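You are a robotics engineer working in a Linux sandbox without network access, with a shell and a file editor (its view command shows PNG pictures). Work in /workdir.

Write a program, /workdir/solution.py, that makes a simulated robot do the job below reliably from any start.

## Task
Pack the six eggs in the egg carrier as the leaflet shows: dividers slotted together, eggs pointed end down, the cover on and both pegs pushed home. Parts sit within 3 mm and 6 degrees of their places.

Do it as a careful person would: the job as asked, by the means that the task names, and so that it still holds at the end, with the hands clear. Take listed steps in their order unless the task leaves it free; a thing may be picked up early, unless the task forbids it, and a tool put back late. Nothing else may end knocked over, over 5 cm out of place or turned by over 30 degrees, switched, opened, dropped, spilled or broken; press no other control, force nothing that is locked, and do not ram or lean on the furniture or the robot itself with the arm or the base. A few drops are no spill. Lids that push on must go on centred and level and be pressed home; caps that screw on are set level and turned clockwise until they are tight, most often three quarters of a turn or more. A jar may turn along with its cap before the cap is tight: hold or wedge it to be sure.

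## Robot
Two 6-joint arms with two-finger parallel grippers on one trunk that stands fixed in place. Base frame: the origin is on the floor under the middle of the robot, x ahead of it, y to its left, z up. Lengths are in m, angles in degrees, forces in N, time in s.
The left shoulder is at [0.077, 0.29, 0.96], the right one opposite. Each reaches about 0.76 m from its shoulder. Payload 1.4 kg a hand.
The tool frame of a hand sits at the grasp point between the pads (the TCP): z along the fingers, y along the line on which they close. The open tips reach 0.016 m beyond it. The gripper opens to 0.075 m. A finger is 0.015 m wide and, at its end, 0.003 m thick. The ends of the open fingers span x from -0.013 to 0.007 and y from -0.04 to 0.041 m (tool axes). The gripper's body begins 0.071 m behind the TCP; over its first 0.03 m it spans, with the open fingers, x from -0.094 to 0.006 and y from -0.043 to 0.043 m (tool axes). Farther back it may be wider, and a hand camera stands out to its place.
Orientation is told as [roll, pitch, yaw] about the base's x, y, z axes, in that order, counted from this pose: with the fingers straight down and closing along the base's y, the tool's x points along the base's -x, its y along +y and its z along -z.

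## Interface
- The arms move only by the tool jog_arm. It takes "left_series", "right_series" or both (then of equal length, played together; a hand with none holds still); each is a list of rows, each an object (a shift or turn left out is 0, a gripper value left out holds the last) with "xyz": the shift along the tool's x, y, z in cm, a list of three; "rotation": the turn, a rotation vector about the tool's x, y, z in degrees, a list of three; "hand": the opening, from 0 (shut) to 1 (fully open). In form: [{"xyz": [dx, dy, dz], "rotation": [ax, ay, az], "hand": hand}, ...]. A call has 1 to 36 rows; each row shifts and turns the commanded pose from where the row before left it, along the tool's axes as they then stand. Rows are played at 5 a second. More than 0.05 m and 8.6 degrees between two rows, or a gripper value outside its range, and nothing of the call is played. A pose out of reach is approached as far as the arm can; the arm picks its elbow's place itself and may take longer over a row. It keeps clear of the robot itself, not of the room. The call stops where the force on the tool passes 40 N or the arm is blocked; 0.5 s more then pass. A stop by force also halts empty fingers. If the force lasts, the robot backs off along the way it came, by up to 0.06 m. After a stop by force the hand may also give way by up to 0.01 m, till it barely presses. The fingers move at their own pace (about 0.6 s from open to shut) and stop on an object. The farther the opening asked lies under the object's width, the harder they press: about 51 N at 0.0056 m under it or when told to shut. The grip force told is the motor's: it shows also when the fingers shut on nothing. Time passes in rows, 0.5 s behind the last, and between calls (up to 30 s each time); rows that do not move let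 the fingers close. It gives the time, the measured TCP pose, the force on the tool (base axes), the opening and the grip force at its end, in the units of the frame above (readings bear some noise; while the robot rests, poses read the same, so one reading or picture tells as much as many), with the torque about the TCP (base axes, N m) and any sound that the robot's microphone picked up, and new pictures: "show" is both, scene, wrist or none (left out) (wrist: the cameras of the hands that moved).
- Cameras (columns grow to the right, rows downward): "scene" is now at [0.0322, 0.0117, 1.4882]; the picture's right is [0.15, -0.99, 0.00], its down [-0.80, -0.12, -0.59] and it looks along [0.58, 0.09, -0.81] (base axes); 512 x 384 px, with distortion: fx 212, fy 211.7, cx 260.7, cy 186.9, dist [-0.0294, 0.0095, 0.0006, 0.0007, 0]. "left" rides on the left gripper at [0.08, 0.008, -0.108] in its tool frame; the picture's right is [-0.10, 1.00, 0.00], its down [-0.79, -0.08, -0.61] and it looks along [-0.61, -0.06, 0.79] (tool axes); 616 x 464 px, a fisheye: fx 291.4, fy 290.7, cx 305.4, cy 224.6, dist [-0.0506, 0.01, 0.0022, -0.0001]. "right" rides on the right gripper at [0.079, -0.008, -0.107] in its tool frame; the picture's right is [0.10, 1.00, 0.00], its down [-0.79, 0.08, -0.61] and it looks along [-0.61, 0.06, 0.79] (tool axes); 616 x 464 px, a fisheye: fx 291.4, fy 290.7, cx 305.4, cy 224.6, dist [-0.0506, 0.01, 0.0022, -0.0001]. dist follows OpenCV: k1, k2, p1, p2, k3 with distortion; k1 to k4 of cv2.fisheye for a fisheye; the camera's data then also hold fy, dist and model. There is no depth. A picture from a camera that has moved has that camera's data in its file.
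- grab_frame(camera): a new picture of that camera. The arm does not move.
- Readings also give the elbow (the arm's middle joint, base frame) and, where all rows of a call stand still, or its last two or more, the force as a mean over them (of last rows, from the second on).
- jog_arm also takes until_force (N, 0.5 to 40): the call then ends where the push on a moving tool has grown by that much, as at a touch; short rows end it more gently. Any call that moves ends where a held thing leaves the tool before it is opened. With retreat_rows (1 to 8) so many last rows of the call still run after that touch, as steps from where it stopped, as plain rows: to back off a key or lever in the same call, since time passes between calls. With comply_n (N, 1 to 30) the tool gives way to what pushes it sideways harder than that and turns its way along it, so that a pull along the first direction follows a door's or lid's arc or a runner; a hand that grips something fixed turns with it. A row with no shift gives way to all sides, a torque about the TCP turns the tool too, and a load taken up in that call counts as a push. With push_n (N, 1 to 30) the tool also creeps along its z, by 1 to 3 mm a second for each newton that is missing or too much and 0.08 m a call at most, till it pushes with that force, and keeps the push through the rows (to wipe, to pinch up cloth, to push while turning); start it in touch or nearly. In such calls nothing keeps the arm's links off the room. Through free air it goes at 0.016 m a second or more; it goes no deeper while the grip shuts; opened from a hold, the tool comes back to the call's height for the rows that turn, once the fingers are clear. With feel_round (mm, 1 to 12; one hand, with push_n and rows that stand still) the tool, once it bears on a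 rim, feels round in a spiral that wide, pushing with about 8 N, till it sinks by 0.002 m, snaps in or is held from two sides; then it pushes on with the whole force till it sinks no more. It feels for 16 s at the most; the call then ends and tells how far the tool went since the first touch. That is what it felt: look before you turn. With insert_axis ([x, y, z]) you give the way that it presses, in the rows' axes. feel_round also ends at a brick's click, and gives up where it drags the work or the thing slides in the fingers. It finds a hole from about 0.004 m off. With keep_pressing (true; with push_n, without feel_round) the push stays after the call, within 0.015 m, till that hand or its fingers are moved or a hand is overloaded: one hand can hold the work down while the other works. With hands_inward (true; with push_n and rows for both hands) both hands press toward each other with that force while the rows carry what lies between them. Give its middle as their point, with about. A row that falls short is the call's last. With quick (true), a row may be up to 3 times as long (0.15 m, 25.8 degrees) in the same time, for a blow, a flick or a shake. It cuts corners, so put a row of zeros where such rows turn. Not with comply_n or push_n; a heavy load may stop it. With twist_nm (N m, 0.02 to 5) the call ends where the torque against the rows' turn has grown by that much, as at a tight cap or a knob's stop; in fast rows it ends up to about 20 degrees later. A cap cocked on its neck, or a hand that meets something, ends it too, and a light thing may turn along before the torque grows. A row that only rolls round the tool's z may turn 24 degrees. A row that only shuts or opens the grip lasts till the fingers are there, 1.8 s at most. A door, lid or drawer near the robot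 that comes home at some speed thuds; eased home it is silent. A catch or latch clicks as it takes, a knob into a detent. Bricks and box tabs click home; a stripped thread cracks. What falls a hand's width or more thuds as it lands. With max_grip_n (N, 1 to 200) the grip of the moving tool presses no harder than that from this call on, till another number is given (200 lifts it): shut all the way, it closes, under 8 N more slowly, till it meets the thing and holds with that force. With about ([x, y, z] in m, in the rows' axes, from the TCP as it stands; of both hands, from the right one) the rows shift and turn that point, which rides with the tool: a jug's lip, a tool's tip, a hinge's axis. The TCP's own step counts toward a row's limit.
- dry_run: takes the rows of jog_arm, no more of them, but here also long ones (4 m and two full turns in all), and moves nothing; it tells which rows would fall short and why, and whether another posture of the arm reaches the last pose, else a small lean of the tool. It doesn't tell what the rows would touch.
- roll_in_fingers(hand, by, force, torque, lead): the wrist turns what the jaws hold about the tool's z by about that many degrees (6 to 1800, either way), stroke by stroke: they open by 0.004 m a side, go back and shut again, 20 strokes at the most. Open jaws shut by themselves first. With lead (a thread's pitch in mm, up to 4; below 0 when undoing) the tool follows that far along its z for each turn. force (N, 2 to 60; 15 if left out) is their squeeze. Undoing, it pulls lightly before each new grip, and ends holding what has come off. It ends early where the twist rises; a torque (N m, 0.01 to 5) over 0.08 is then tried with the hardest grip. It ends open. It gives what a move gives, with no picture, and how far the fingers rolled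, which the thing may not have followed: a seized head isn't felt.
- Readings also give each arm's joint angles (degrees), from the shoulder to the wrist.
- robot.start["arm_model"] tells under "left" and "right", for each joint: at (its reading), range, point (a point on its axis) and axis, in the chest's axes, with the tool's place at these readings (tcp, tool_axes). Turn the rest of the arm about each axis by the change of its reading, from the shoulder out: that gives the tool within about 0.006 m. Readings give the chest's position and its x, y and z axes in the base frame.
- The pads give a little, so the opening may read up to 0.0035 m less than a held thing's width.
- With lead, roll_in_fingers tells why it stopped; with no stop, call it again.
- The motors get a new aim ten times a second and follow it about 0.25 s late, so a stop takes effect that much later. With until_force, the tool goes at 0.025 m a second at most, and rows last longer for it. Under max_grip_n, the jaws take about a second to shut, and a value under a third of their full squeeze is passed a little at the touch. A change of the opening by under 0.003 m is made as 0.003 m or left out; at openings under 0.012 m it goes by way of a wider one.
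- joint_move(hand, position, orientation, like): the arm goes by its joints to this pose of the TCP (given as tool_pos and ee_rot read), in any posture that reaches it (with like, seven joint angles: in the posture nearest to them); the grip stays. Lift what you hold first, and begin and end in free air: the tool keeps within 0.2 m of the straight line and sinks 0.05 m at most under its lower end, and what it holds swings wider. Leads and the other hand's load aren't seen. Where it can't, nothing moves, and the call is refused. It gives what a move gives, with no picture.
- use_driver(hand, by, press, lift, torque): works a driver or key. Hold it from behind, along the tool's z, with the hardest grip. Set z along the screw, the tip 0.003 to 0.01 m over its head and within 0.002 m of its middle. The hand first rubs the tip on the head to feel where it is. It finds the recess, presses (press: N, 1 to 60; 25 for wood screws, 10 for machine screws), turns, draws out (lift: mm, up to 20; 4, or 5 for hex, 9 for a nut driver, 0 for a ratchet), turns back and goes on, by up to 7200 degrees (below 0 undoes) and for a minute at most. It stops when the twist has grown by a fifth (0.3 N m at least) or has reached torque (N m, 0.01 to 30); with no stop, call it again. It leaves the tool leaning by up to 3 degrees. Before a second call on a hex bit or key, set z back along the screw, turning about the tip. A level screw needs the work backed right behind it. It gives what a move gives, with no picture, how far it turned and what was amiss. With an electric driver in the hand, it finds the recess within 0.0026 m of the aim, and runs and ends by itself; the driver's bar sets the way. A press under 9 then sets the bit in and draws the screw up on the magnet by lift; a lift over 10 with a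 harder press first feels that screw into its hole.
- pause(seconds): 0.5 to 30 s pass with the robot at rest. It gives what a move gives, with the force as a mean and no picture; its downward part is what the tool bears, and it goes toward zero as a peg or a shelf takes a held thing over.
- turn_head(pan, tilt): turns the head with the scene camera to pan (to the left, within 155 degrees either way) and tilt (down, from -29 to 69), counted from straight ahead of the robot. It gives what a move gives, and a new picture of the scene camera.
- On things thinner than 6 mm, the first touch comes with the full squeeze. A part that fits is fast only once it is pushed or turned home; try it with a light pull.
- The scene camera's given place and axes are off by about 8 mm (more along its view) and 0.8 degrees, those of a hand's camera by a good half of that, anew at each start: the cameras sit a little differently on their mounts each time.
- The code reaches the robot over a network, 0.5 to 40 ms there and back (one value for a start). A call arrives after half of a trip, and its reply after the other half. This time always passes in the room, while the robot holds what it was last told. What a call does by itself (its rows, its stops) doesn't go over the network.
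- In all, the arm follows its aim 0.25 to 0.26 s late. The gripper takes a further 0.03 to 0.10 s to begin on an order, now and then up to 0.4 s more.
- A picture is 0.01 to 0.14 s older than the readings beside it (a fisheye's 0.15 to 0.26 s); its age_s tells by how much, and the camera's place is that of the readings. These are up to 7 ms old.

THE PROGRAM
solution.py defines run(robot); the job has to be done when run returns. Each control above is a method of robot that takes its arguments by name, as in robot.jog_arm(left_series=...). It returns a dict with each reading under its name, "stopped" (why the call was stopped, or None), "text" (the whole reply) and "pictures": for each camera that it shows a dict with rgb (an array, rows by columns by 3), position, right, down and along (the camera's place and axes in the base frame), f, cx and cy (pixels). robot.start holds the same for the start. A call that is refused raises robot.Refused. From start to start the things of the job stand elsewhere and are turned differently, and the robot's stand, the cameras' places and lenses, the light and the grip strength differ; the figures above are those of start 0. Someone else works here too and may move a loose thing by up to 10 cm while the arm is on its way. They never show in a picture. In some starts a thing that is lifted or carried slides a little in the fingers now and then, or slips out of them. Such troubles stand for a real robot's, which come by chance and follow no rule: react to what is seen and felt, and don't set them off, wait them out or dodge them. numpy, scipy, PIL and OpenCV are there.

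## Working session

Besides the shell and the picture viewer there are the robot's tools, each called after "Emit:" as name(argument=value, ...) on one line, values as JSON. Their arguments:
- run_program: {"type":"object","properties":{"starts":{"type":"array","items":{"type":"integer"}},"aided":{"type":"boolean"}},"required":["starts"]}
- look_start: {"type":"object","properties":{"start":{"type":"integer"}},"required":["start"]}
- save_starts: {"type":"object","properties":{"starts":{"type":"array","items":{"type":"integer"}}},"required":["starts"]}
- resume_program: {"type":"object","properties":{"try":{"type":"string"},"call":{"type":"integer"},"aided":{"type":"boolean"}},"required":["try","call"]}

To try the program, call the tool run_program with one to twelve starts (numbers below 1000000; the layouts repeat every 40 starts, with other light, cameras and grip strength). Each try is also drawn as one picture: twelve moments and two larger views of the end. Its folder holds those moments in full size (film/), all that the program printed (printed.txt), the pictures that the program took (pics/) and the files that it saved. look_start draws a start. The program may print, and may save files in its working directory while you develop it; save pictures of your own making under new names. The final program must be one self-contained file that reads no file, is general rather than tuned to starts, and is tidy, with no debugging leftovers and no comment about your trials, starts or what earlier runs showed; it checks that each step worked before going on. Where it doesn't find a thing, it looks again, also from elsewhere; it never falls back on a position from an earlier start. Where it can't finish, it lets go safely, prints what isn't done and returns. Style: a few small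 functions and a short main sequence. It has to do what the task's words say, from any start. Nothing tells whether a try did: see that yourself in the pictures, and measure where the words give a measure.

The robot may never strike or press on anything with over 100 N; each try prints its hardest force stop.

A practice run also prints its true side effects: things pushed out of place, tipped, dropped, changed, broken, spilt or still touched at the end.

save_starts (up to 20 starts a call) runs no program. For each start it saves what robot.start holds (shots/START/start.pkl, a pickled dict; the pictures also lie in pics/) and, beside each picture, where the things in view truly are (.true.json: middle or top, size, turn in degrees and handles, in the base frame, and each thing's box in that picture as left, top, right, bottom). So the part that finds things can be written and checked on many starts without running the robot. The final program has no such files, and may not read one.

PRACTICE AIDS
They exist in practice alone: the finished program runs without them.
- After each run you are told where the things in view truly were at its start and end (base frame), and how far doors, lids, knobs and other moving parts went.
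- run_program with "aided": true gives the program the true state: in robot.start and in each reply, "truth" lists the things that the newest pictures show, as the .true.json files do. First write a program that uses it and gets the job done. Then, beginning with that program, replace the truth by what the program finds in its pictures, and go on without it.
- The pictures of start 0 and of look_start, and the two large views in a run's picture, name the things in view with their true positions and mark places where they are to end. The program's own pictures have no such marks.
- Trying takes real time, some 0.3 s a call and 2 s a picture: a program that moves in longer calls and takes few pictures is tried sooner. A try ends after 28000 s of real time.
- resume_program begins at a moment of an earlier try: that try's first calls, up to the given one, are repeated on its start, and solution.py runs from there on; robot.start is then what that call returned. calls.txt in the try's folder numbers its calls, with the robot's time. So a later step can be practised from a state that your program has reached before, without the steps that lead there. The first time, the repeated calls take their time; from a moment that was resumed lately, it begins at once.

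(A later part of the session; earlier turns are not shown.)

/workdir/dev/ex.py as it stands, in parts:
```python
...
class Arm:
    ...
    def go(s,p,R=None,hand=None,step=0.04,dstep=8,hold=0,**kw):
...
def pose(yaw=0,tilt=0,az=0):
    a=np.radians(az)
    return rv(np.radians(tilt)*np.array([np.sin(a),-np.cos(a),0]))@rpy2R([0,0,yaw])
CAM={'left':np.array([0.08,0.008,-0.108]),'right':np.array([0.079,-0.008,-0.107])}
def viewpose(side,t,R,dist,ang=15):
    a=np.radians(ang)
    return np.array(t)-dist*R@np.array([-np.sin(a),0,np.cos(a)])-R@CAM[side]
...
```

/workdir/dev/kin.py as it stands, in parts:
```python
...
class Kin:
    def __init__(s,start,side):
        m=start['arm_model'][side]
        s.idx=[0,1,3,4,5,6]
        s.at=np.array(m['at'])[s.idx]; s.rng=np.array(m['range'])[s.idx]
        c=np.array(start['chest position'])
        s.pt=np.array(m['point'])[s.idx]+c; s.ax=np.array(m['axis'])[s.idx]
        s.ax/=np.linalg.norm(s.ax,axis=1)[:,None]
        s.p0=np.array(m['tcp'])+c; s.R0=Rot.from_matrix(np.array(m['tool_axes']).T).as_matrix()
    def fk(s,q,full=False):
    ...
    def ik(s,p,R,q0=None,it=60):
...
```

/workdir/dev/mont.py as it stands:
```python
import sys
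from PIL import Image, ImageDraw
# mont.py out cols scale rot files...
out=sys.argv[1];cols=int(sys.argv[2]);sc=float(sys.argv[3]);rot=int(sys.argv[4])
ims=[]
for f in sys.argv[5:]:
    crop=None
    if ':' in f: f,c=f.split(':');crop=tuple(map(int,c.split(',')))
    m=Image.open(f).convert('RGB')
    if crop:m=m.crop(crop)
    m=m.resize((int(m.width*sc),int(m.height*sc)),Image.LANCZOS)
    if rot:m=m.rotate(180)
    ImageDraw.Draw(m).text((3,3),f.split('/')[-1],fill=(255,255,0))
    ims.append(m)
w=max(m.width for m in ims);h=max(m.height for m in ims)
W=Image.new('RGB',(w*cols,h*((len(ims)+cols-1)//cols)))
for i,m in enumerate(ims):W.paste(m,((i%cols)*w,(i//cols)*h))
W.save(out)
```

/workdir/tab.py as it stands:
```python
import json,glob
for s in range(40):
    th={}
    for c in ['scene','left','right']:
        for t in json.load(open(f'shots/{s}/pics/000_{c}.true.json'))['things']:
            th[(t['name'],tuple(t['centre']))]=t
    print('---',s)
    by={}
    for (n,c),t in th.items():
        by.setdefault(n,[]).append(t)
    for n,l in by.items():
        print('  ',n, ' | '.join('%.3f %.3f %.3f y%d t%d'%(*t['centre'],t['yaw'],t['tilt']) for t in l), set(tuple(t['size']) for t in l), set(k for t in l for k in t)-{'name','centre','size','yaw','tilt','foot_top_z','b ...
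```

View /workdir/pics/m.png

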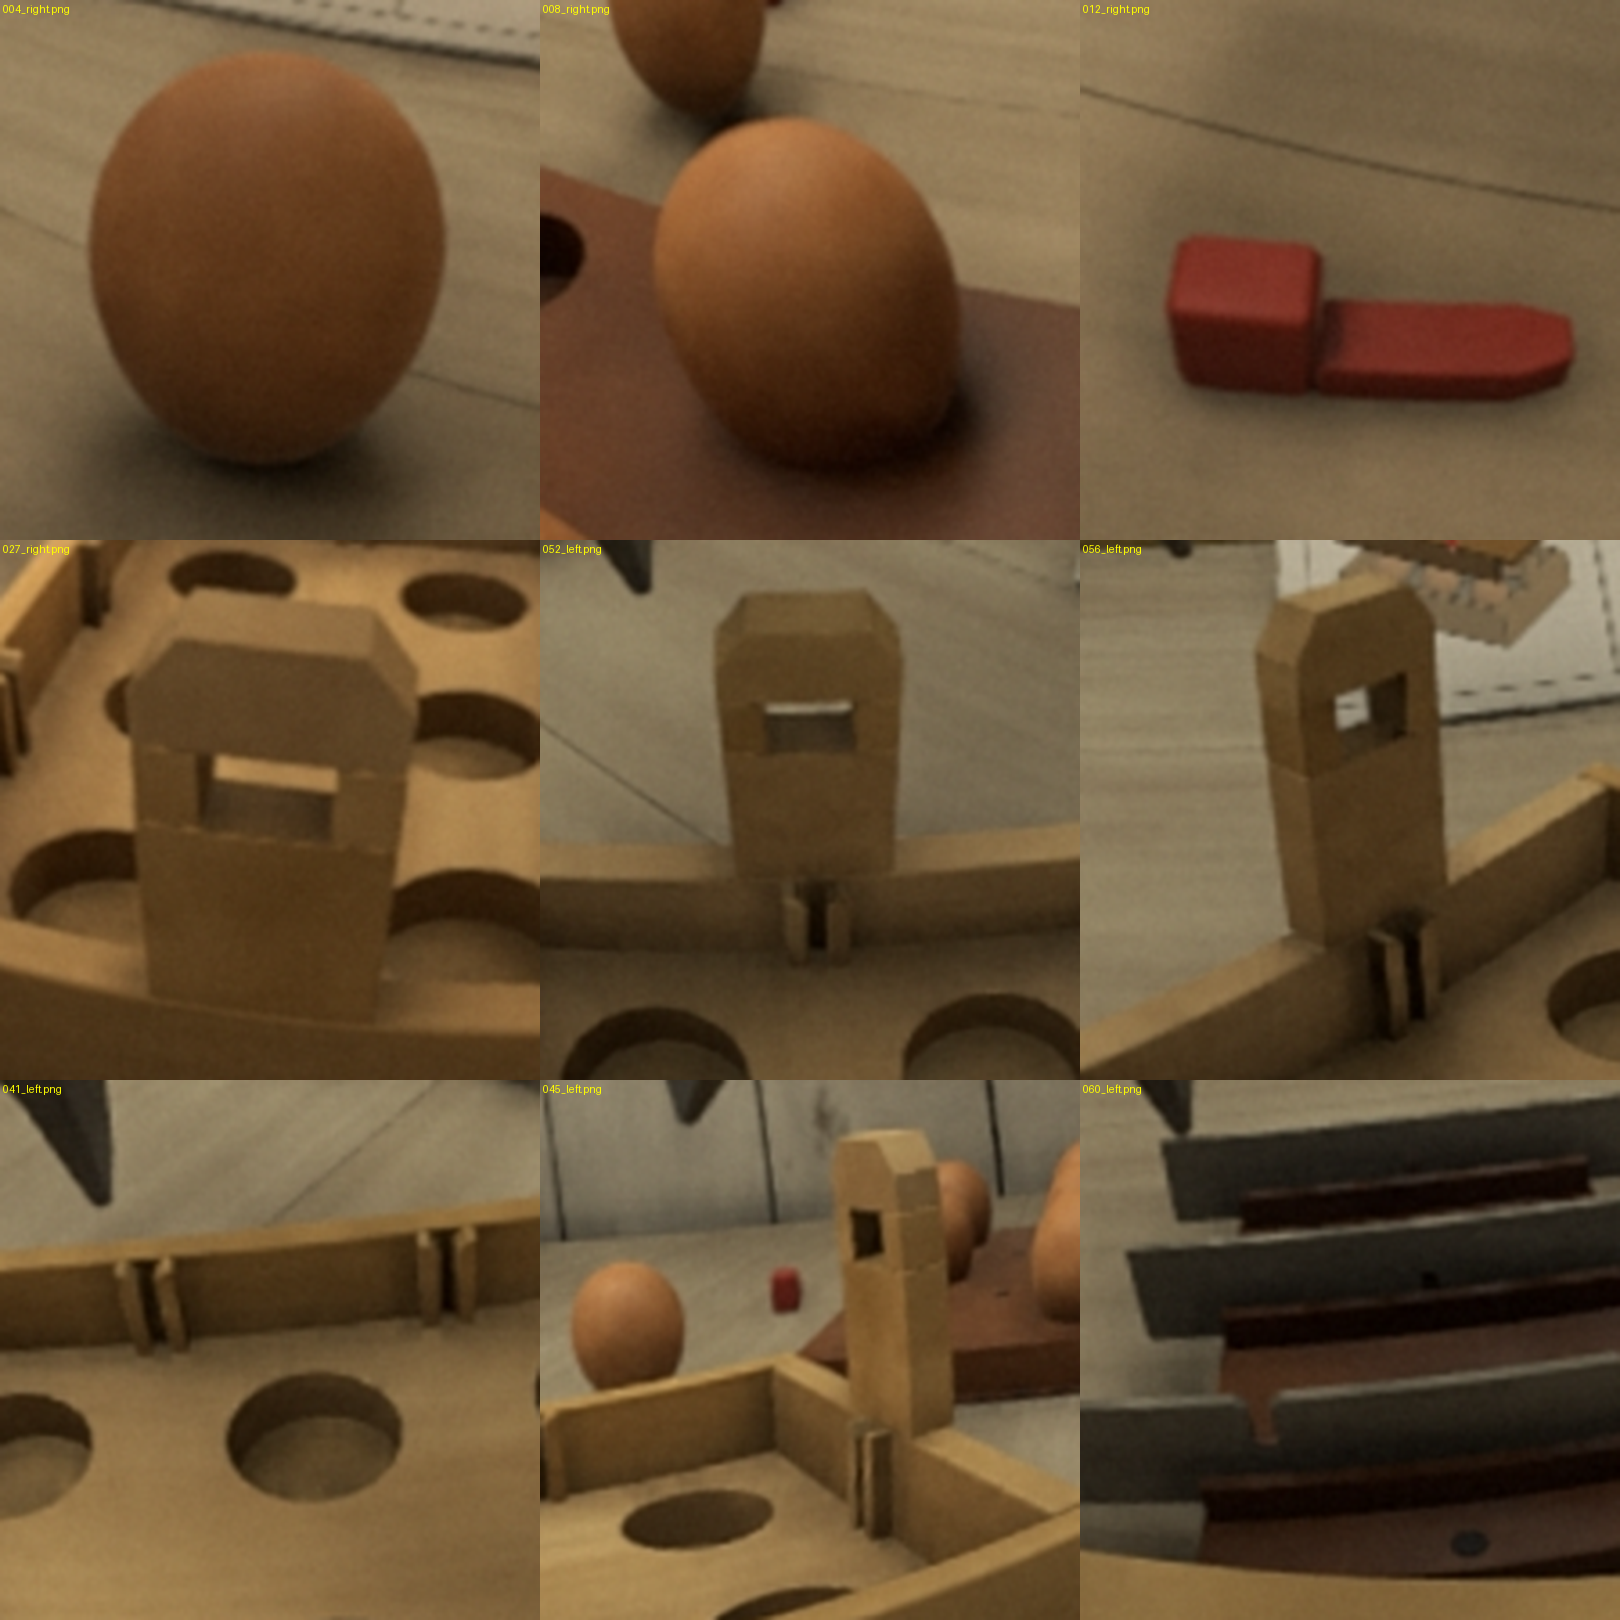

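```bash
cd /workdir
cat > dev/vis.py <<'E'
import numpy as np, cv2, json
from scipy.spatial.transform import Rotation as Rot
from scipy.optimize import least_squares
from PIL import Image
np.set_printoptions(precision=4,suppress=True,linewidth=170)
def rv(v): return Rot.from_rotvec(v).as_matrix()
def T(R=np.eye(3),p=(0,0,0)):
    M=np.eye(4);M[:3,:3]=R;M[:3,3]=p;return M
def inv(M): return T(M[:3,:3].T,-M[:3,:3].T@M[:3,3])
def ap(M,P): return np.asarray(P)@M[:3,:3].T+M[:3,3]
def Rz(d): return rv([0,0,np.radians(d)])
def load(path):
    d=json.load(open(path.replace('.png','.json')));d['rgb']=np.array(Image.open(path).convert('RGB'));return d
class Pic:
    def __init__(s,d):
        s.d=d;s.rgb=d['rgb'];s.k=np.array(d['dist']);s.fish=d['model']=='fisheye'
        s.f=np.array([d['f'],d['fy']]);s.c=np.array([d['cx'],d['cy']])
        s.T=T(Rot.from_matrix(np.array([d['right'],d['down'],d['along']]).T).as_matrix(),d['position'])
        s.L=cv2.GaussianBlur(np.log(s.rgb.astype(np.float32)+12),(0,0),0.7)
    def proj(s,P):
        r=np.maximum(np.hypot(P[...,0],P[...,1]),1e-9);k=s.k
        th=np.arctan2(r,P[...,2]);t2=th*th
        return s.c+s.f*P[...,:2]*(th*(1+t2*(k[0]+t2*(k[1]+t2*(k[2]+t2*k[3]))))/r)[...,None]
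    def ray(s,uv):
        m=(np.asarray(uv,float)-s.c)/s.f;td=np.maximum(np.linalg.norm(m,axis=-1),1e-9);th=td.copy();k=s.k
        for _ in range(8):
            t2=th*th;th=td/(1+t2*(k[0]+t2*(k[1]+t2*(k[2]+t2*k[3]))))
        return np.concatenate([m*(np.sin(th)/td)[...,None],np.cos(th)[...,None]],-1)
    def samp(s,uv):
        uv=uv.astype(np.float32);return cv2.remap(s.L,uv[...,0],uv[...,1],cv2.INTER_LINEAR,borderMode=cv2.BORDER_REPLICATE)
def show(pic,pts,out=None,sc=3,crop=None,col=(0,255,0)):
    im=cv2.resize(pic.rgb,None,fx=sc,fy=sc,interpolation=cv2.INTER_CUBIC)
    im=(255*(im/255.)**0.75).astype(np.uint8)
    if not isinstance(pts,list): pts=[(pts,col)]
    for P,c in pts:
        for u,v in P:
            if np.isfinite(u) and abs(u)<2000 and abs(v)<2000: cv2.circle(im,(int((u+.5)*sc*4-2),int((v+.5)*sc*4-2)),4,c,-1,cv2.LINE_AA,2)
    if crop is not None: im=im[max(0,int(crop[1]*sc)):int(crop[3]*sc),max(0,int(crop[0]*sc)):int(crop[2]*sc)]
    im=im[::-1,::-1]
    if out: Image.fromarray(im).save(out)
    return im
def sheet(ims,cols,out):
    h=max(i.shape[0] for i in ims);w=max(i.shape[1] for i in ims)
    W=np.zeros((h*((len(ims)+cols-1)//cols),w*cols,3),np.uint8)
    for i,m in enumerate(ims): W[(i//cols)*h:(i//cols)*h+m.shape[0],(i%cols)*w:(i%cols)*w+m.shape[1]]=m
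    Image.fromarray(W).save(out)
def grid(pic,crop,sc,out=None):
    x0,y0,x1,y1=crop
    im=cv2.resize(pic.rgb[y0:y1,x0:x1],None,fx=sc,fy=sc,interpolation=cv2.INTER_CUBIC)
    im=(255*(im/255.)**0.7).astype(np.uint8)
    for x in range((x0+19)//20*20,x1,20):
        X=int((x-x0+.5)*sc);cv2.putText(im,str(x),(X-12,10),0,0.4,(255,255,0),1)
        for y in range((y0+19)//20*20,y1,20): cv2.drawMarker(im,(X,int((y-y0+.5)*sc)),(0,255,255),0,5,1)
    for y in range((y0+19)//20*20,y1,20): cv2.putText(im,str(y),(0,int((y-y0+.5)*sc)+4),0,0.4,(255,255,0),1)
    if out: Image.fromarray(im).save(out)
    return im
E
cat > dev/meas1.py <<'E'
from vis import *
import pickle
P0=dict(ox=.103,oy=.07,H=.045,ix=.093,iy=.062,F=.022,hr=.016,px=.062,py=.031,pw=.014,pt=.102,pc=.096,ptw=.009,hw=.0075,h0=.078,h1=.086,HB=.012,pi=.093,po=.103)
def line(a,b,n): 
    t=(np.arange(n)+.5)[:,None]/n;a=np.array(a,float);b=np.array(b,float);return a+(b-a)*t,np.tile((b-a)/np.linalg.norm(b-a),(n,1))
def model(p):
    g=type('g',(),p);E=[];
    for s in(1,-1):
        E.append(line((-g.ox,s*g.oy,g.H),(g.ox,s*g.oy,g.H),40));E.append(line((-g.ox,s*g.oy,0),(g.ox,s*g.oy,0),30))
        E.append(line((s*g.ox,-g.oy,0),(s*g.ox,g.oy,0),20))
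        for a,b in((-.09,-.04),(-.022,.022),(.04,.09)):
            E.append(line((a,s*g.iy,g.H),(b,s*g.iy,g.H),10));E.append(line((a,s*g.iy,g.F),(b,s*g.iy,g.F),10))
        for t in(1,-1):
            E.append(line((s*g.ox,t*.016,g.H),(s*g.ox,t*g.oy,g.H),10));E.append(line((s*g.ix,t*.016,g.H),(s*g.ix,t*.06,g.H),10));E.append(line((s*g.ix,t*.01,g.F),(s*g.ix,t*.06,g.F),10))
            E.append(line((s*g.ox,t*g.oy,0),(s*g.ox,t*g.oy,g.H),8))
            for x in(g.pi,g.po):
                E.append(line((s*x,t*g.pw,g.H+.002),(s*x,t*g.pw,g.pc),10));E.append(line((s*x,t*g.pw,g.pc),(s*x,t*g.ptw,g.pt),3))
                E.append(line((s*x,t*g.hw,g.h0),(s*x,t*g.hw,g.h1),3))
        for x in(g.pi,g.po):
            E.append(line((s*x,-g.ptw,g.pt),(s*x,g.ptw,g.pt),5))
            for z in(g.h0,g.h1):E.append(line((s*x,-g.hw,z),(s*x,g.hw,z),5))
        for i in(-1,0,1):
            a=np.arange(24)*np.pi/12
            for z in(g.F,g.HB):
                E.append((np.c_[i*g.px+g.hr*np.cos(a),s*g.py+g.hr*np.sin(a),z+0*a],np.c_[-np.sin(a),np.cos(a),0*a]))
    return np.concatenate([e[0] for e in E]),np.concatenate([e[1] for e in E])
def visible(p,P,c):
    g=type('g',(),p);B=[]
    for s in(1,-1):
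        B+=[((-g.ox,s*g.iy,0),(g.ox,s*g.oy,g.H)),((s*g.ix,-g.oy,0),(s*g.ox,g.oy,g.H)),((s*g.pi,-g.pw,0),(s*g.po,g.pw,g.h0)),((s*g.pi,-g.pw,g.h1),(s*g.po,g.pw,g.pc)),((s*g.pi,-g.ptw,g.h1),(s*g.po,g.ptw,g.pt))]
        for t in(1,-1):B.append(((s*g.pi,t*g.hw,0),(s*g.po,t*g.pw,g.pc)))
    B.append(((-g.ox,-g.oy,0),(g.ox,g.oy,g.HB)))
    B=np.array(B);lo=B.min(1)+2e-4;hi=B.max(1)-2e-4
    d=(c-P)[:,None];t0=(lo-P[:,None])/d;t1=(hi-P[:,None])/d
    a=np.minimum(t0,t1).max(2);b=np.maximum(t0,t1).min(2)
    v=~((a<b)&(b>0)).any(1)
    low=np.abs(P[:,2]-g.HB)<1e-6
    Q=P+(c-P)*((g.F-P[:,2])/(c[2]-P[:,2]))[:,None]
    cx=np.round(P[:,0]/g.px)*g.px;cy=np.sign(P[:,1])*g.py
    v&=~low|(np.hypot(Q[:,0]-cx,Q[:,1]-cy)<g.hr-.002)
    return v
def free(uv):
    return (uv[:,1]>3)&(uv[:,1]<185)&(np.hypot(uv[:,0]-305,uv[:,1]-225)<295)
def match(pic,M,P,D,W):
    uv=pic.proj(ap(M,P));t=pic.proj(ap(M,P+1e-4*D))-uv;t/=np.linalg.norm(t,axis=1)[:,None];n=np.c_[-t[:,1],t[:,0]]
    s=np.arange(-W-1,W+1.01,.5)
    pr=sum(pic.samp(uv[:,None]+s[None,:,None]*n[:,None]+k*t[:,None]) for k in(-1,0,1))/3
    g=np.linalg.norm(pr[:,2:]-pr[:,:-2],axis=2);s=s[1:-1]
    pk=(g[:,1:-1]>=g[:,2:])&(g[:,1:-1]>g[:,:-2])
    sc=np.where(pk,np.minimum(g[:,1:-1],.2)*np.exp(-.5*(s[1:-1]/(W*.7))**2),0);i=sc.argmax(1)+1;r=np.arange(len(P))
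    a,b,c=g[r,i-1],g[r,i],g[r,i+1];off=s[i]+.5*.5*(a-c)/np.minimum(a-2*b+c,-1e-6)
    ok=(sc.max(1)>0)&(b>.04)
    return uv+off[:,None]*n,n,ok
def D6(x): return T(rv(x[3:]),x[:3])
if __name__=='__main__':
    d='/workdir/runs/005_start22/pics/'
    names=['027_right','031_right','038_left','041_left','045_left','049_left','052_left','056_left']
    pics=[Pic(load(d+n+'.png')) for n in names]
    O=T(Rz(-139),(0.358,.151,.74));ims=[]
    P,D=model(P0)
    for pic in pics:
        M=inv(pic.T)@O;v=visible(P0,P,inv(M)[:3,3])
        ims.append(show(pic,pic.proj(ap(M,P[v])),sc=1.4,crop=(0,0,616,260)))
    sheet(ims,2,'/workdir/pics/m.png')
E
cd dev; python3 meas1.py
```

```text
(no output)
```

View /workdir/pics/m.png

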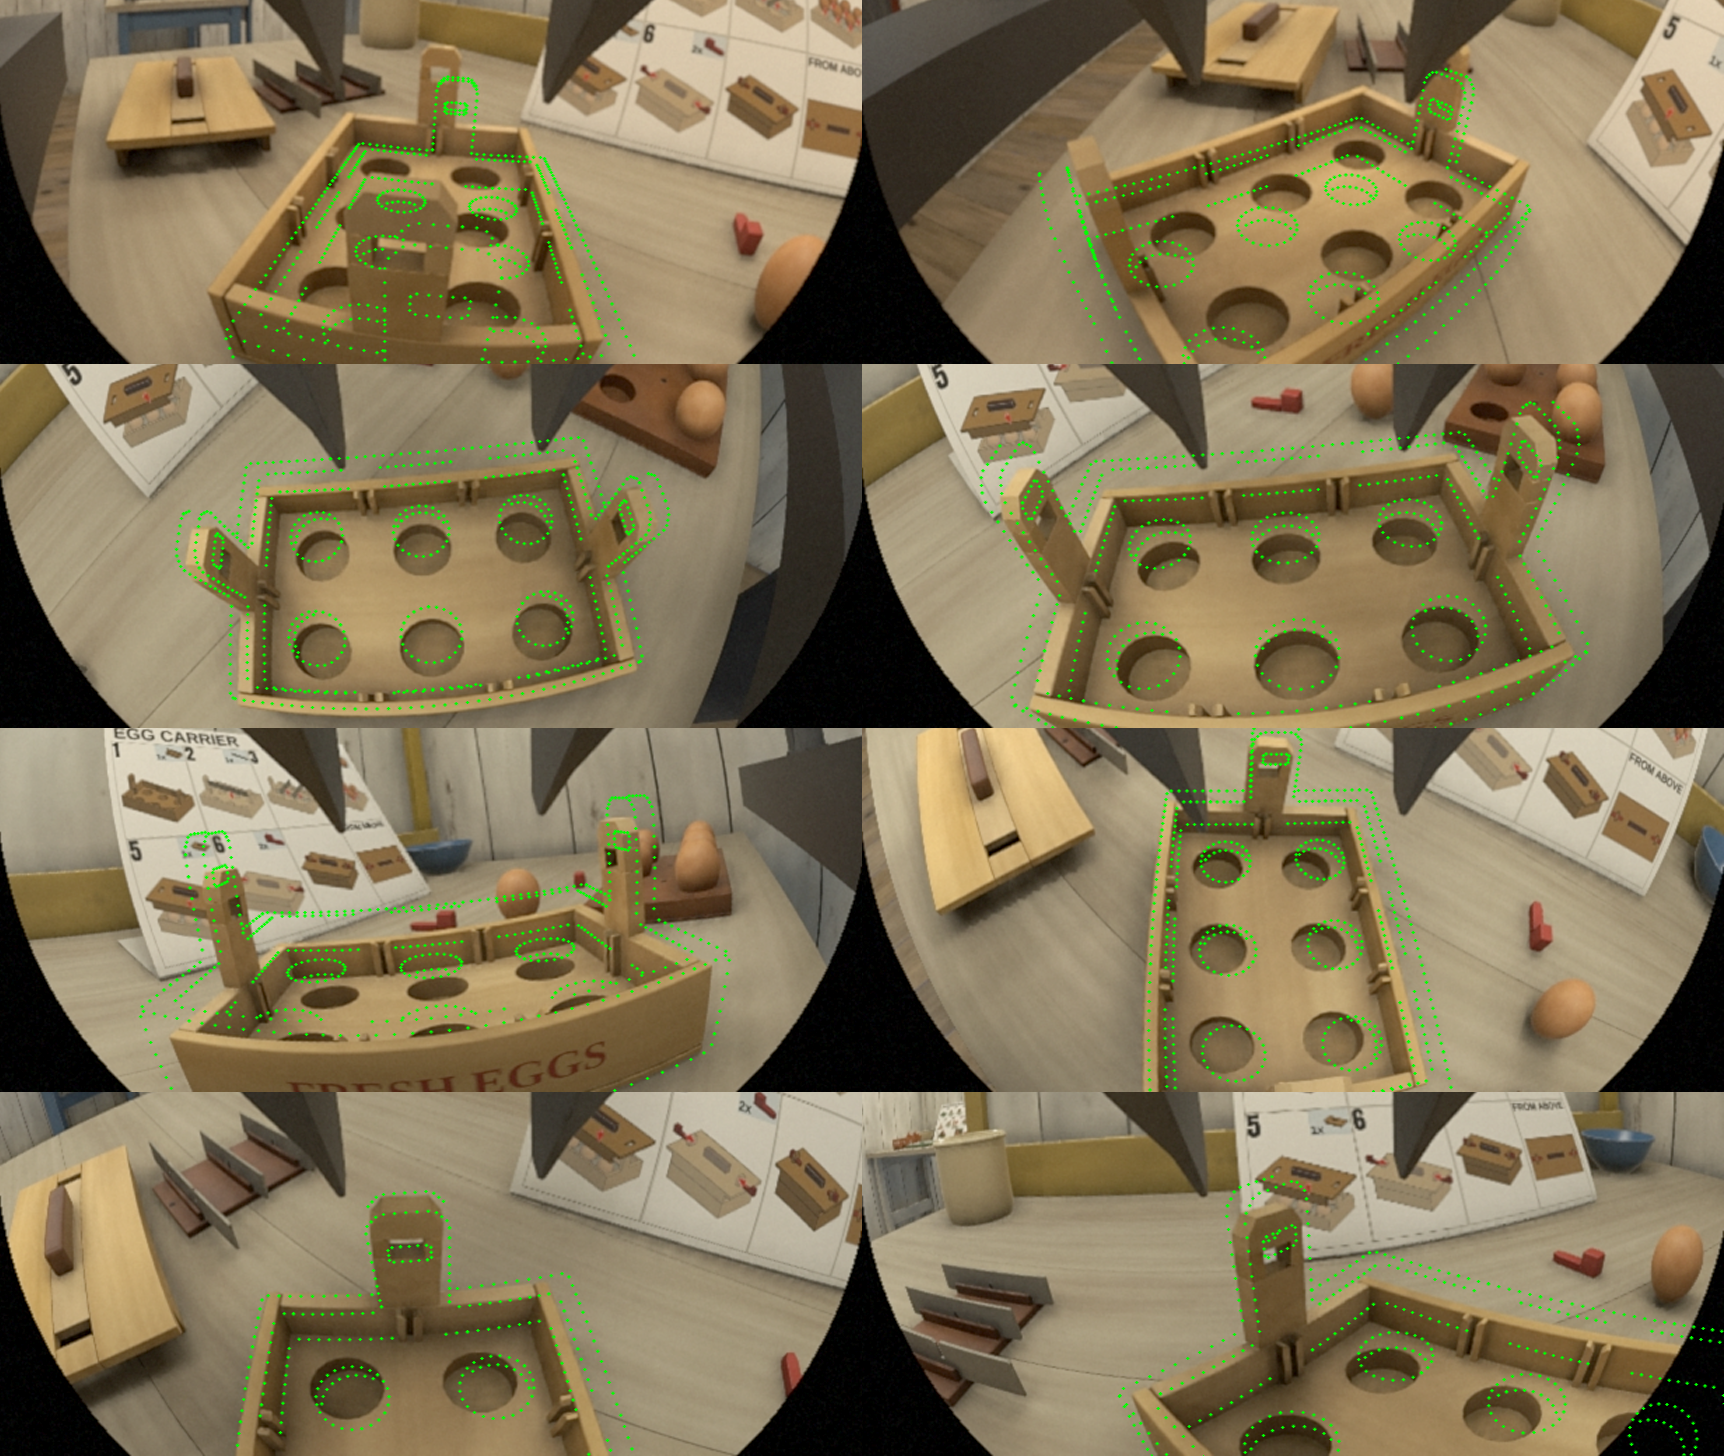

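```bash
cd /workdir/dev; cat > meas2.py <<'E'
from meas1 import *
def pnp(pic,M,X,UV):
    f=lambda x:np.r_[(pic.proj(ap(D6(x)@M,X))-UV).ravel(),x*10]
    return D6(least_squares(f,np.zeros(6)).x)@M
def dts(pic):
    gx=cv2.Sobel(pic.L,cv2.CV_32F,1,0)/8;gy=cv2.Sobel(pic.L,cv2.CV_32F,0,1)/8
    a=(gx*gx).sum(2);b=(gx*gy).sum(2);c=(gy*gy).sum(2)
    ang=.5*np.arctan2(2*b,a-c);mag=np.sqrt(.5*(a+c+np.hypot(a-c,2*b)))
    e=cv2.Canny((2000*mag*np.cos(ang)).astype(np.int16),(2000*mag*np.sin(ang)).astype(np.int16),50,90,L2gradient=True)>0
    out=[]
    for k in range(12):
        m=e&(np.abs(np.sin(ang-k*np.pi/12))<.3)
        out.append(cv2.distanceTransform((~m).astype(np.uint8),cv2.DIST_L2,3))
    return np.array(out)
def coarse(pic,M,P,D,r=36):
    S=np.exp(-.5*(dts(pic)/2.5)**2);S=np.pad(S,((0,0),(r,r),(r,r)));res=[]
    c=ap(M,P).mean(0);u=c/np.linalg.norm(c)
    for sc in(.9,.95,1,1.05,1.1):
        for ro in(-6,-3,0,3,6):
            M1=T(rv(u*np.radians(ro)),c*(sc-1))@M
            uv=pic.proj(ap(M1,P));t=pic.proj(ap(M1,P+1e-4*D))-uv
            k=np.round(np.arctan2(t[:,0],-t[:,1])/(np.pi/12)).astype(int)%12
            ok=(uv[:,0]>0)&(uv[:,0]<615)&(uv[:,1]>0)&(uv[:,1]<230)
            A=sum(S[kk,y:y+2*r+1,x:x+2*r+1] for kk,(x,y) in zip(k[ok],np.round(uv[ok]).astype(int)))
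            y,x=np.unravel_index(A.argmax(),A.shape)
            res.append((A.max(),pnp(pic,M1,P[ok][::8],uv[ok][::8]+[x-r,y-r])))
    return sorted(res,key=lambda a:-a[0])
def refine(pic,M,p,Ws=(6,4,3,2,2)):
    P,D=model(p)
    for W in Ws:
        v=visible(p,P,inv(M)[:3,3])&free(pic.proj(ap(M,P)))
        q,n,ok=match(pic,M,P[v],D[v],W);X=P[v][ok];q=q[ok];n=n[ok]
        f=lambda x:((pic.proj(ap(D6(x)@M,X))-q)*n).sum(1)
        r=least_squares(f,np.zeros(6),loss='cauchy',f_scale=W/4,x_scale=.01);M=D6(r.x)@M
    return (np.abs(r.fun)<.7).sum()/v.sum(),M
if __name__=='__main__':
    d='/workdir/runs/005_start22/pics/'
    names=['027_right','031_right','038_left','041_left','045_left','049_left','052_left','056_left']
    pics=[Pic(load(d+n+'.png')) for n in names]
    O=T(Rz(-139),(0.358,.151,.74));p=dict(P0);Ms=[]
    def init(pic):
        P,D=model(p);M=inv(pic.T)@O;v=visible(p,P,inv(M)[:3,3])
        return max((refine(pic,m,p) for s,m in coarse(pic,M,P[v],D[v])[:5]),key=lambda a:a[0])
    keys=[k for k in p if k not in('ox',)]
    for rnd in range(3):
        r=[init(pic) for pic in pics];Ms=[a[1] for a in r];print([round(a[0],2) for a in r])
        for W in(5,4,3,3,2,2):
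            P,D=model(p);obs=[]
            for pic,M in zip(pics,Ms):
                v=np.flatnonzero(visible(p,P,inv(M)[:3,3])&free(pic.proj(ap(M,P))))
                q,n,ok=match(pic,M,P[v],D[v],W);obs.append((v[ok],q[ok],n[ok]))
            def f(x):
                pp=dict(p);pp.update({k:p[k]+x[i] for i,k in enumerate(keys)});P,_=model(pp);y=x[len(keys):].reshape(-1,6)
                return np.concatenate([((pic.proj(ap(D6(yy)@M,P[v]))-q)*n).sum(1) for pic,M,yy,(v,q,n) in zip(pics,Ms,y,obs)]+[x[:len(keys)]*100])
            r=least_squares(f,np.zeros(len(keys)+6*len(pics)),loss='cauchy',f_scale=W/4,x_scale=.01,max_nfev=15)
            p.update({k:p[k]+r.x[i] for i,k in enumerate(keys)});Ms=[D6(y)@M for y,M in zip(r.x[len(keys):].reshape(-1,6),Ms)]
        print({k:round(float(v)*1000,1) for k,v in p.items()},np.median(np.abs(r.fun)))
    P,D=model(p);ims=[]
    for pic,M in zip(pics,Ms):
        v=visible(p,P,inv(M)[:3,3]);ims.append(show(pic,pic.proj(ap(M,P[v])),sc=1.4,crop=(0,0,616,260)))
        C=O@inv(M);print((C[:3,3]-pic.T[:3,3])*1000,np.degrees(Rot.from_matrix(C[:3,:3]@pic.T[:3,:3].T).as_rotvec()))
    sheet(ims,2,'/workdir/pics/m.png');pickle.dump((p,Ms),open('car22.pkl','wb'))
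E
time python3 meas2.py
```

```text
[np.float64(0.67), np.float64(0.65), np.float64(0.55), np.float64(0.51), np.float64(0.74), np.float64(0.6), np.float64(0.6), np.float64(0.58)]
{'ox': 103.0, 'oy': 69.9, 'H': 44.1, 'ix': 93.8, 'iy': 62.6, 'F': 20.2, 'hr': 17.3, 'px': 62.4, 'py': 31.1, 'pw': 13.9, 'pt': 102.8, 'pc': 96.0, 'ptw': 8.9, 'hw': 7.0, 'h0': 77.9, 'h1': 88.9, 'HB': 6.4, 'pi': 93.7, 'po': 103.5} 0.2036842054404634
[np.float64(0.86), np.float64(0.94), np.float64(0.94), np.float64(0.95), np.float64(0.87), np.float64(0.93), np.float64(0.89), np.float64(0.96)]
{'ox': 103.0, 'oy': 69.9, 'H': 44.0, 'ix': 93.8, 'iy': 62.6, 'F': 20.2, 'hr': 17.3, 'px': 62.4, 'py': 31.1, 'pw': 13.9, 'pt': 102.8, 'pc': 96.0, 'ptw': 8.9, 'hw': 7.0, 'h0': 77.8, 'h1': 88.9, 'HB': 6.4, 'pi': 93.7, 'po': 103.6} 0.20652299692997186
[np.float64(0.86), np.float64(0.94), np.float64(0.95), np.float64(0.95), np.float64(0.87), np.float64(0.93), np.float64(0.89), np.float64(0.96)]
{'ox': 103.0, 'oy': 69.9, 'H': 44.0, 'ix': 93.8, 'iy': 62.6, 'F': 20.2, 'hr': 17.3, 'px': 62.4, 'py': 31.1, 'pw': 13.9, 'pt': 102.8, 'pc': 96.1, 'ptw': 8.9, 'hw': 7.0, 'h0': 77.8, 'h1': 88.9, 'HB': 6.4, 'pi': 93.7, 'po': 103.6} 0.20619598645353454
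[  2.7629 -12.0104  -2.101 ] [-2.6297  2.3811 -0.376 ]
[ -0.1206 -14.0495   0.0507] [-3.1691  2.8906 -0.8002]
[-11.622    2.8067   7.9902] [-1.981  -3.8291  0.1258]
[-11.9366   4.6244   7.703 ] [-1.634  -3.8575  0.1175]
[-12.2988   8.6029   6.0239] [-0.7634 -3.9759  0.4364]
[-18.9072  -8.0311   9.0564] [-0.3775 -4.4265  0.2848]
[-17.7845  -9.1217   7.4948] [-0.264  -4.4562  0.1703]
[-19.3546  -0.3426   5.5173] [-0.9691 -4.2735  0.207 ]
real	0m25.950s
user	0m36.625s
sys	0m0.262s
```

View /workdir/pics/m.png

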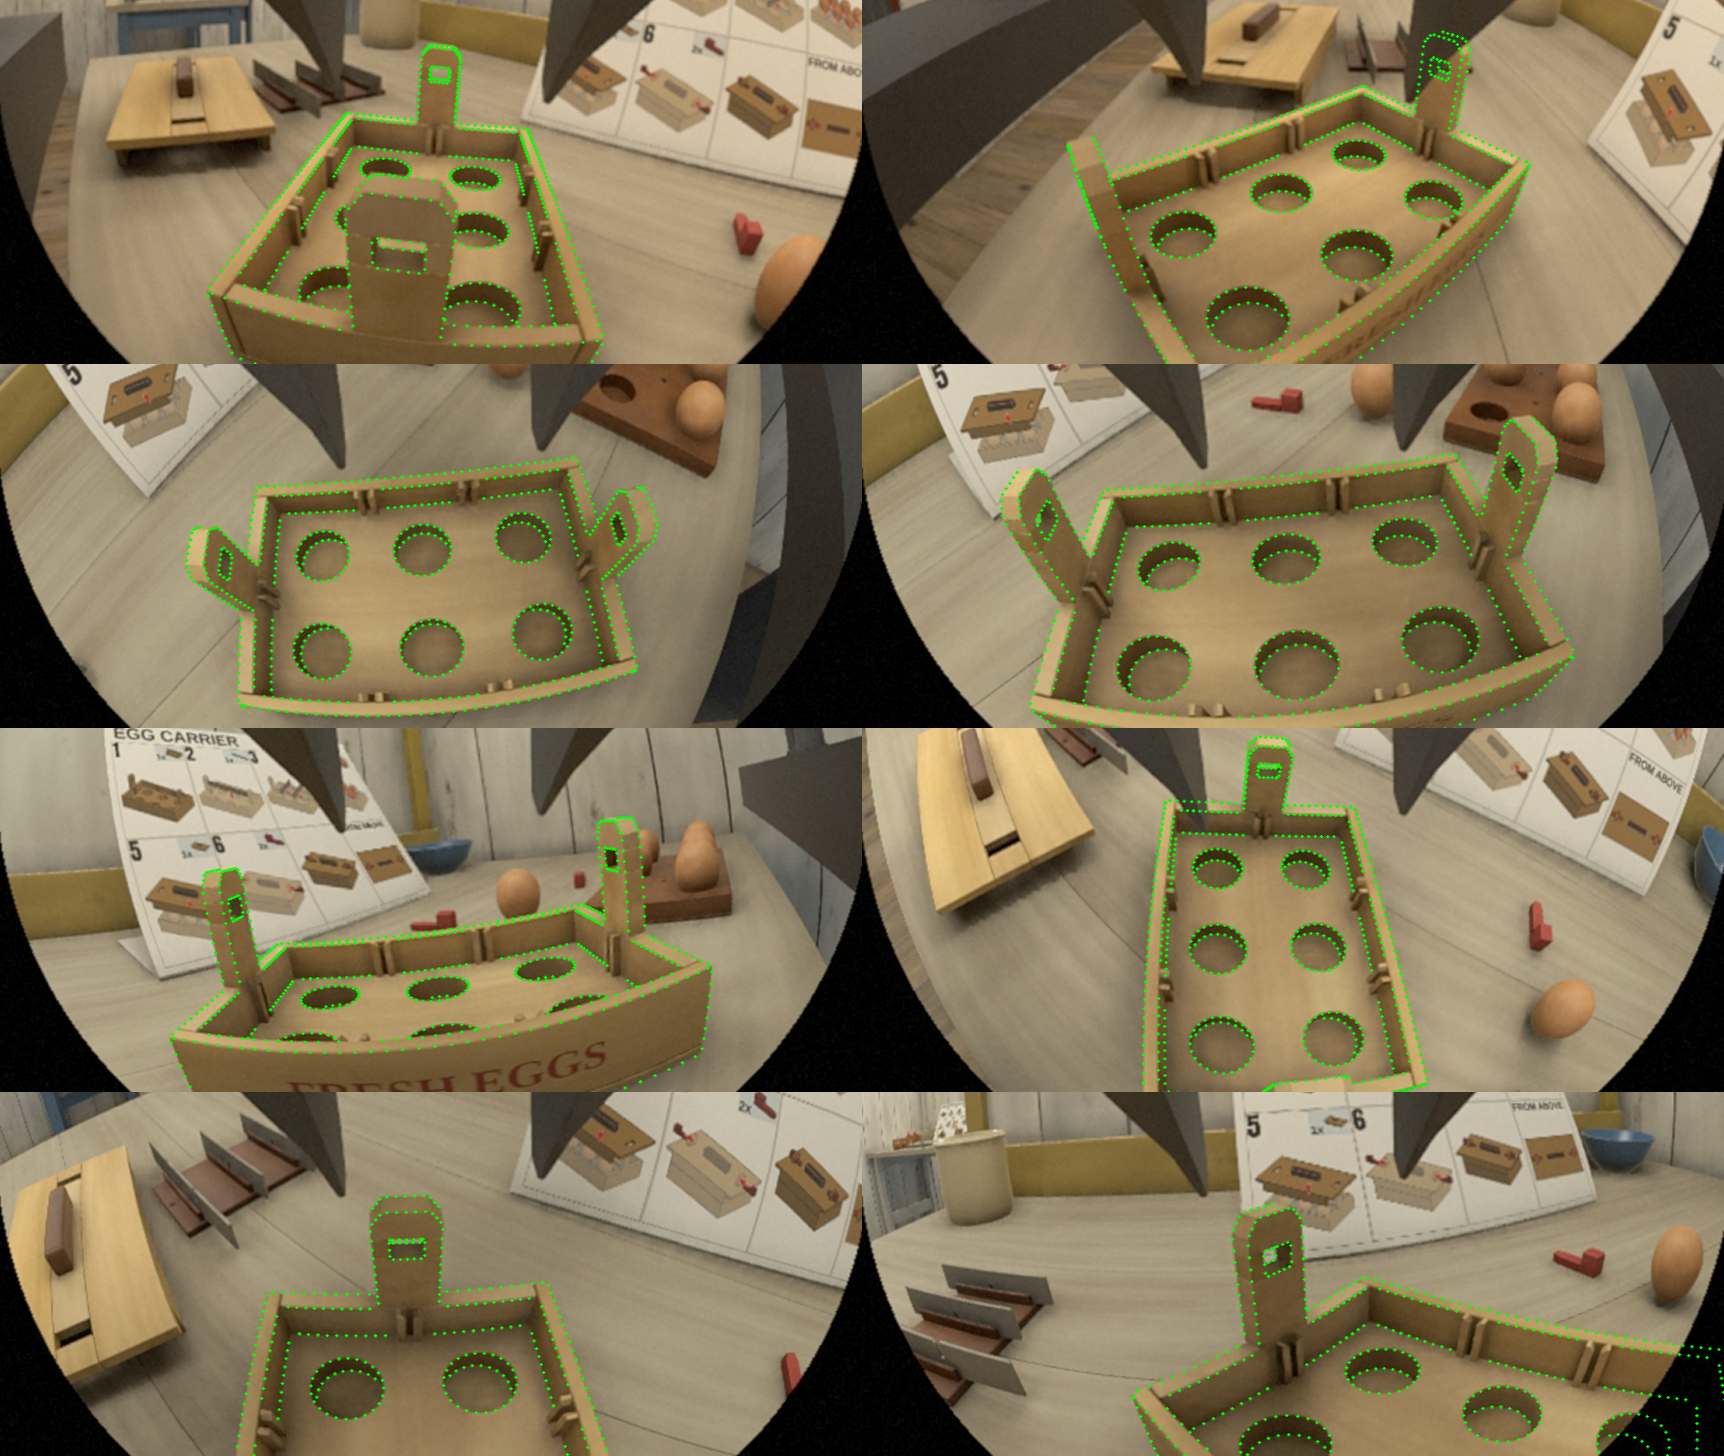

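```bash
cd /workdir
cat > solution.py <<'E'
import sys;sys.path.insert(0,'/workdir/dev')
from ex import *
LOG=[]
def rec(A,tag):
    d={k:v for k,v in A.last.items() if k not in('text','truth')}
    LOG.append((tag,A.side,A.p.copy(),A.R.copy(),d))
def run(robot):
    rng=np.random.default_rng(1)
    L=Arm(robot,'left');R=Arm(robot,'right')
    c=np.array([0.309,0.025,0.77])
    for A,B,sg in((L,R,1),(R,L,-1)):
        B.go([0.3,-0.35*sg,0.98],pose(0))
        k=Kin(robot.start,A.side)
        A.go([0.33,0.25*sg,0.95],pose(0))
        for h in(0,0.25,0.5,0.75,1):
            A.go(A.p,hand=h,hold=4,show='wrist');rec(A,'hand')
        n=0
        while n<14:
            Rt=pose(-sg*45+rng.uniform(-90,90),rng.uniform(0,30),-sg*45+rng.uniform(-60,60))
            p=viewpose(A.side,c,Rt,rng.uniform(.22,.3),rng.uniform(10,25))
            q,e=k.ik(p,Rt)
            if e>1e-4 or p[2]<0.88 or (p+Rt@CAM[A.side])[2]<0.92 or abs(q[5])>110:continue
            A.go(p,Rt,hold=2,show='wrist');rec(A,'view');n+=1
        Rt=pose(-sg*45,10,-sg*45);p=viewpose(A.side,c,Rt,.24,18)
        A.go(p,Rt,hold=2)
        for ax in range(3):
            for s in(1,-1):
                d=np.eye(3)[ax]*s*0.02
                A.go(p+d);A.go(p,hold=2,show='wrist');rec(A,'dir')
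        q,e=k.ik(p,Rt)
        for j in range(6):
            for dq in list(np.arange(0,1.6,.25))+list(np.arange(1.25,-1.6,-.25))+[0]:
                qq=q.copy();qq[j]+=dq
                A.go(*k.fk(qq));rec(A,'j%d'%j)
        A.go([0.3,0.3*sg,0.98],pose(0))
    pickle.dump((dict(robot.start),LOG),open('log.pkl','wb'))
E
cd dev; python3 - <<'E'
from vis import *
d='/workdir/runs/005_start22/pics/'
ims=[grid(Pic(load(d+n+'.png')),(100,170,490,464),2.3) for n in ['085_right','089_right','087_right','075_left']]
sheet(ims,2,'/workdir/pics/m.png')
E
```

```text
(no output)
```

Emit:
run_program(starts=[27], aided=true)

```text
start 27: the program ran to its end; ended at 289 s after 310 calls; force stops 0; side effects: none; picture: runs/006_start27/film.png
truly, at the start (base frame, m): egg carrier middle [0.309, 0.025, 0.791], turned -11.0 degrees; long divider middle [0.41, 0.34, 0.76], turned -90.0 degrees; short divider middle [0.46, 0.34, 0.76], turned -90.0 degrees; short divider middle [0.51, 0.34, 0.76], turned -90.0 degrees; brown egg middle [0.247, -0.175, 0.774], turned -90.0 degrees; brown egg middle [0.322, -0.175, 0.774], turned -90.0 degrees; brown egg middle [0.247, -0.25, 0.774], turned -90.0 degrees; brown egg middle [0.322, -0.25, 0.774], turned -90.0 degrees; brown egg middle [0.247, -0.325, 0.774], turned -90.0 degrees; brown egg middle [0.322, -0.325, 0.774], turned -90.0 degrees; carrier cover middle [0.288, 0.3, 0.768], turned 96.0 degrees; locking peg middle [0.437, -0.17, 0.75], turned 92.0 degrees; locking peg middle [0.42, -0.322, 0.75], turned 108.0 degrees; leaflet middle [0.617, -0.025, 0.873], turned -82.0 degrees
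truly, at the end (base frame, m): egg carrier middle [0.309, 0.025, 0.791], turned -11.0 degrees; long divider middle [0.41, 0.34, 0.76], turned -90.0 degrees; short divider middle [0.46, 0.34, 0.76], turned -90.0 degrees; short divider middle [0.51, 0.34, 0.76], turned -90.0 degrees; brown egg middle [0.247, -0.175, 0.774], turned -90.0 degrees; brown egg middle [0.322, -0.175, 0.774], turned -90.0 degrees; brown egg middle [0.247, -0.25, 0.774], turned -90.0 degrees; brown egg middle [0.322, -0.25, 0.774], turned -90.0 degrees; brown egg middle [0.247, -0.325, 0.774], turned -90.0 degrees; brown egg middle [0.322, -0.325, 0.774], turned -90.0 degrees; carrier cover middle [0.288, 0.3, 0.768], turned 96.0 degrees; locking peg middle [0.437, -0.17, 0.75], turned 92.0 degrees; locking peg middle [0.42, -0.322, 0.75], turned 108.0 degrees; leaflet middle [0.617, -0.025, 0.873], turned -82.0 degrees
93 0.8903] err mm [-0.1868  0.3283  1.4488] deg [-0.173   0.392   0.1804] F [-0.9, -1.6, -0.3] w 0.075 None
right cmd [0.2916 0.0194 0.8903] err mm [-0.152   1.4918  1.1486] deg [0.0085 0.008  0.2098] F [2.9, 5.1, 0.3] w 0.075 None
right cmd [0.2914 0.0195 0.8903] err mm [1.2822 0.6547 0.8483] deg [-0.0215  0.1176  0.0733] F [0.8, 1.3, 0.6] w 0.075 None
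right cmd [0.2913 0.0197 0.8903] err mm [0.6158 0.917  0.8477] deg [-0.0519  0.087   0.3195] F [1.0, 1.3, 0.9] w 0.075 None
right cmd [0.2912 0.0198 0.8903] err mm [0.0488 1.0788 0.7471] deg [-0.0822  0.0565  0.2658] F [0.3, 1.5, 0.3] w 0.075 None
right cmd [0.291  0.02   0.8903] err mm [1.3812 0.04   0.7463] deg [-0.041   0.0942 -0.0707] F [4.4, 5.5, 0.7] w 0.075 None
right cmd [0.2912 0.0198 0.8903] err mm [-0.4512  1.2788  0.4471] deg [-0.0799  0.1971 -0.017 ] F [1.4, 1.2, 0.5] w 0.075 None
right cmd [0.2913 0.0197 0.8903] err mm [0.3158 0.717  0.6477] deg [-0.0495  0.2276 -0.3633] F [-0.8, 0.1, 0.4] w 0.075 None
right cmd [0.2914 0.0195 0.8903] err mm [ 0.8822  0.2547 -0.0517] deg [ 0.0497  0.1862 -0.3094] F [0.8, 2.5, 1.1] w 0.075 None
right cmd [0.2916 0.0194 0.8903] err mm [-0.052   0.6918 -0.1514] deg [-0.0608  0.2198 -0.2731] F [1.3, 1.8, 0.2] w 0.075 None
right cmd [0.2917 0.0193 0.8903] err mm [ 0.3132  0.3283 -0.1512] deg [-0.0305  0.2503 -0.5193] F [0.8, 0.8, 0.6] w 0.075 None
right cmd [0.2918 0.0191 0.8903] err mm [ 0.1779  0.4642 -0.2511] deg [-0.0711  0.2114 -0.3828] F [-0.2, 0.7, -0.2] w 0.075 None
right cmd [0.292  0.019  0.8903] err mm [ 0.0419  0.4995 -0.1512] deg [-0.0414  0.2417 -0.3291] F [-0.2, 1.4, -0.4] w 0.075 None
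right cmd [0.2921 0.0189 0.8903] err mm [ 0.0054  0.5343 -0.1514] deg [-0.0811  0.2021 -0.2926] F [0.2, 0.2, -0.1] w 0.075 None
right cmd [0.2922 0.0187 0.8903] err mm [ 0.6683  0.3684 -0.3518] deg [-0.0513  0.2324 -0.2388] F [-1.3, -1.5, -1.3] w 0.075 None
right cmd [0.2924 0.0186 0.8903] err mm [ 0.3306  0.602  -0.2523] deg [-0.0211  0.2629 -0.4851] F [0.9, 0.1, 0.3] w 0.075 None
right cmd [0.2925 0.0185 0.8903] err mm [ 0.4923  0.335  -0.2529] deg [-0.06    0.2226 -0.4486] F [0.8, 0.8, 0.8] w 0.075 None
right cmd [0.2926 0.0183 0.8903] err mm [0.1535 0.4674 0.0463] deg [-0.0305  0.2529 -0.2949] F [2.6, 4.6, -1.7] w 0.075 None
right cmd [0.2918 0.0191 0.8903] err mm [ 0.3779 -0.0358 -0.5511] deg [-0.1419  0.1411  0.3   ] F [1.2, 0.3, 0.6] w 0.075 None
right cmd [ 0.3  -0.3   0.98] err mm [-3.5 -0.5  0.3] deg [-0.3999  0.1003 -0.0997] F [-2.0, 0.9, -2.5] w 0.075 None
```

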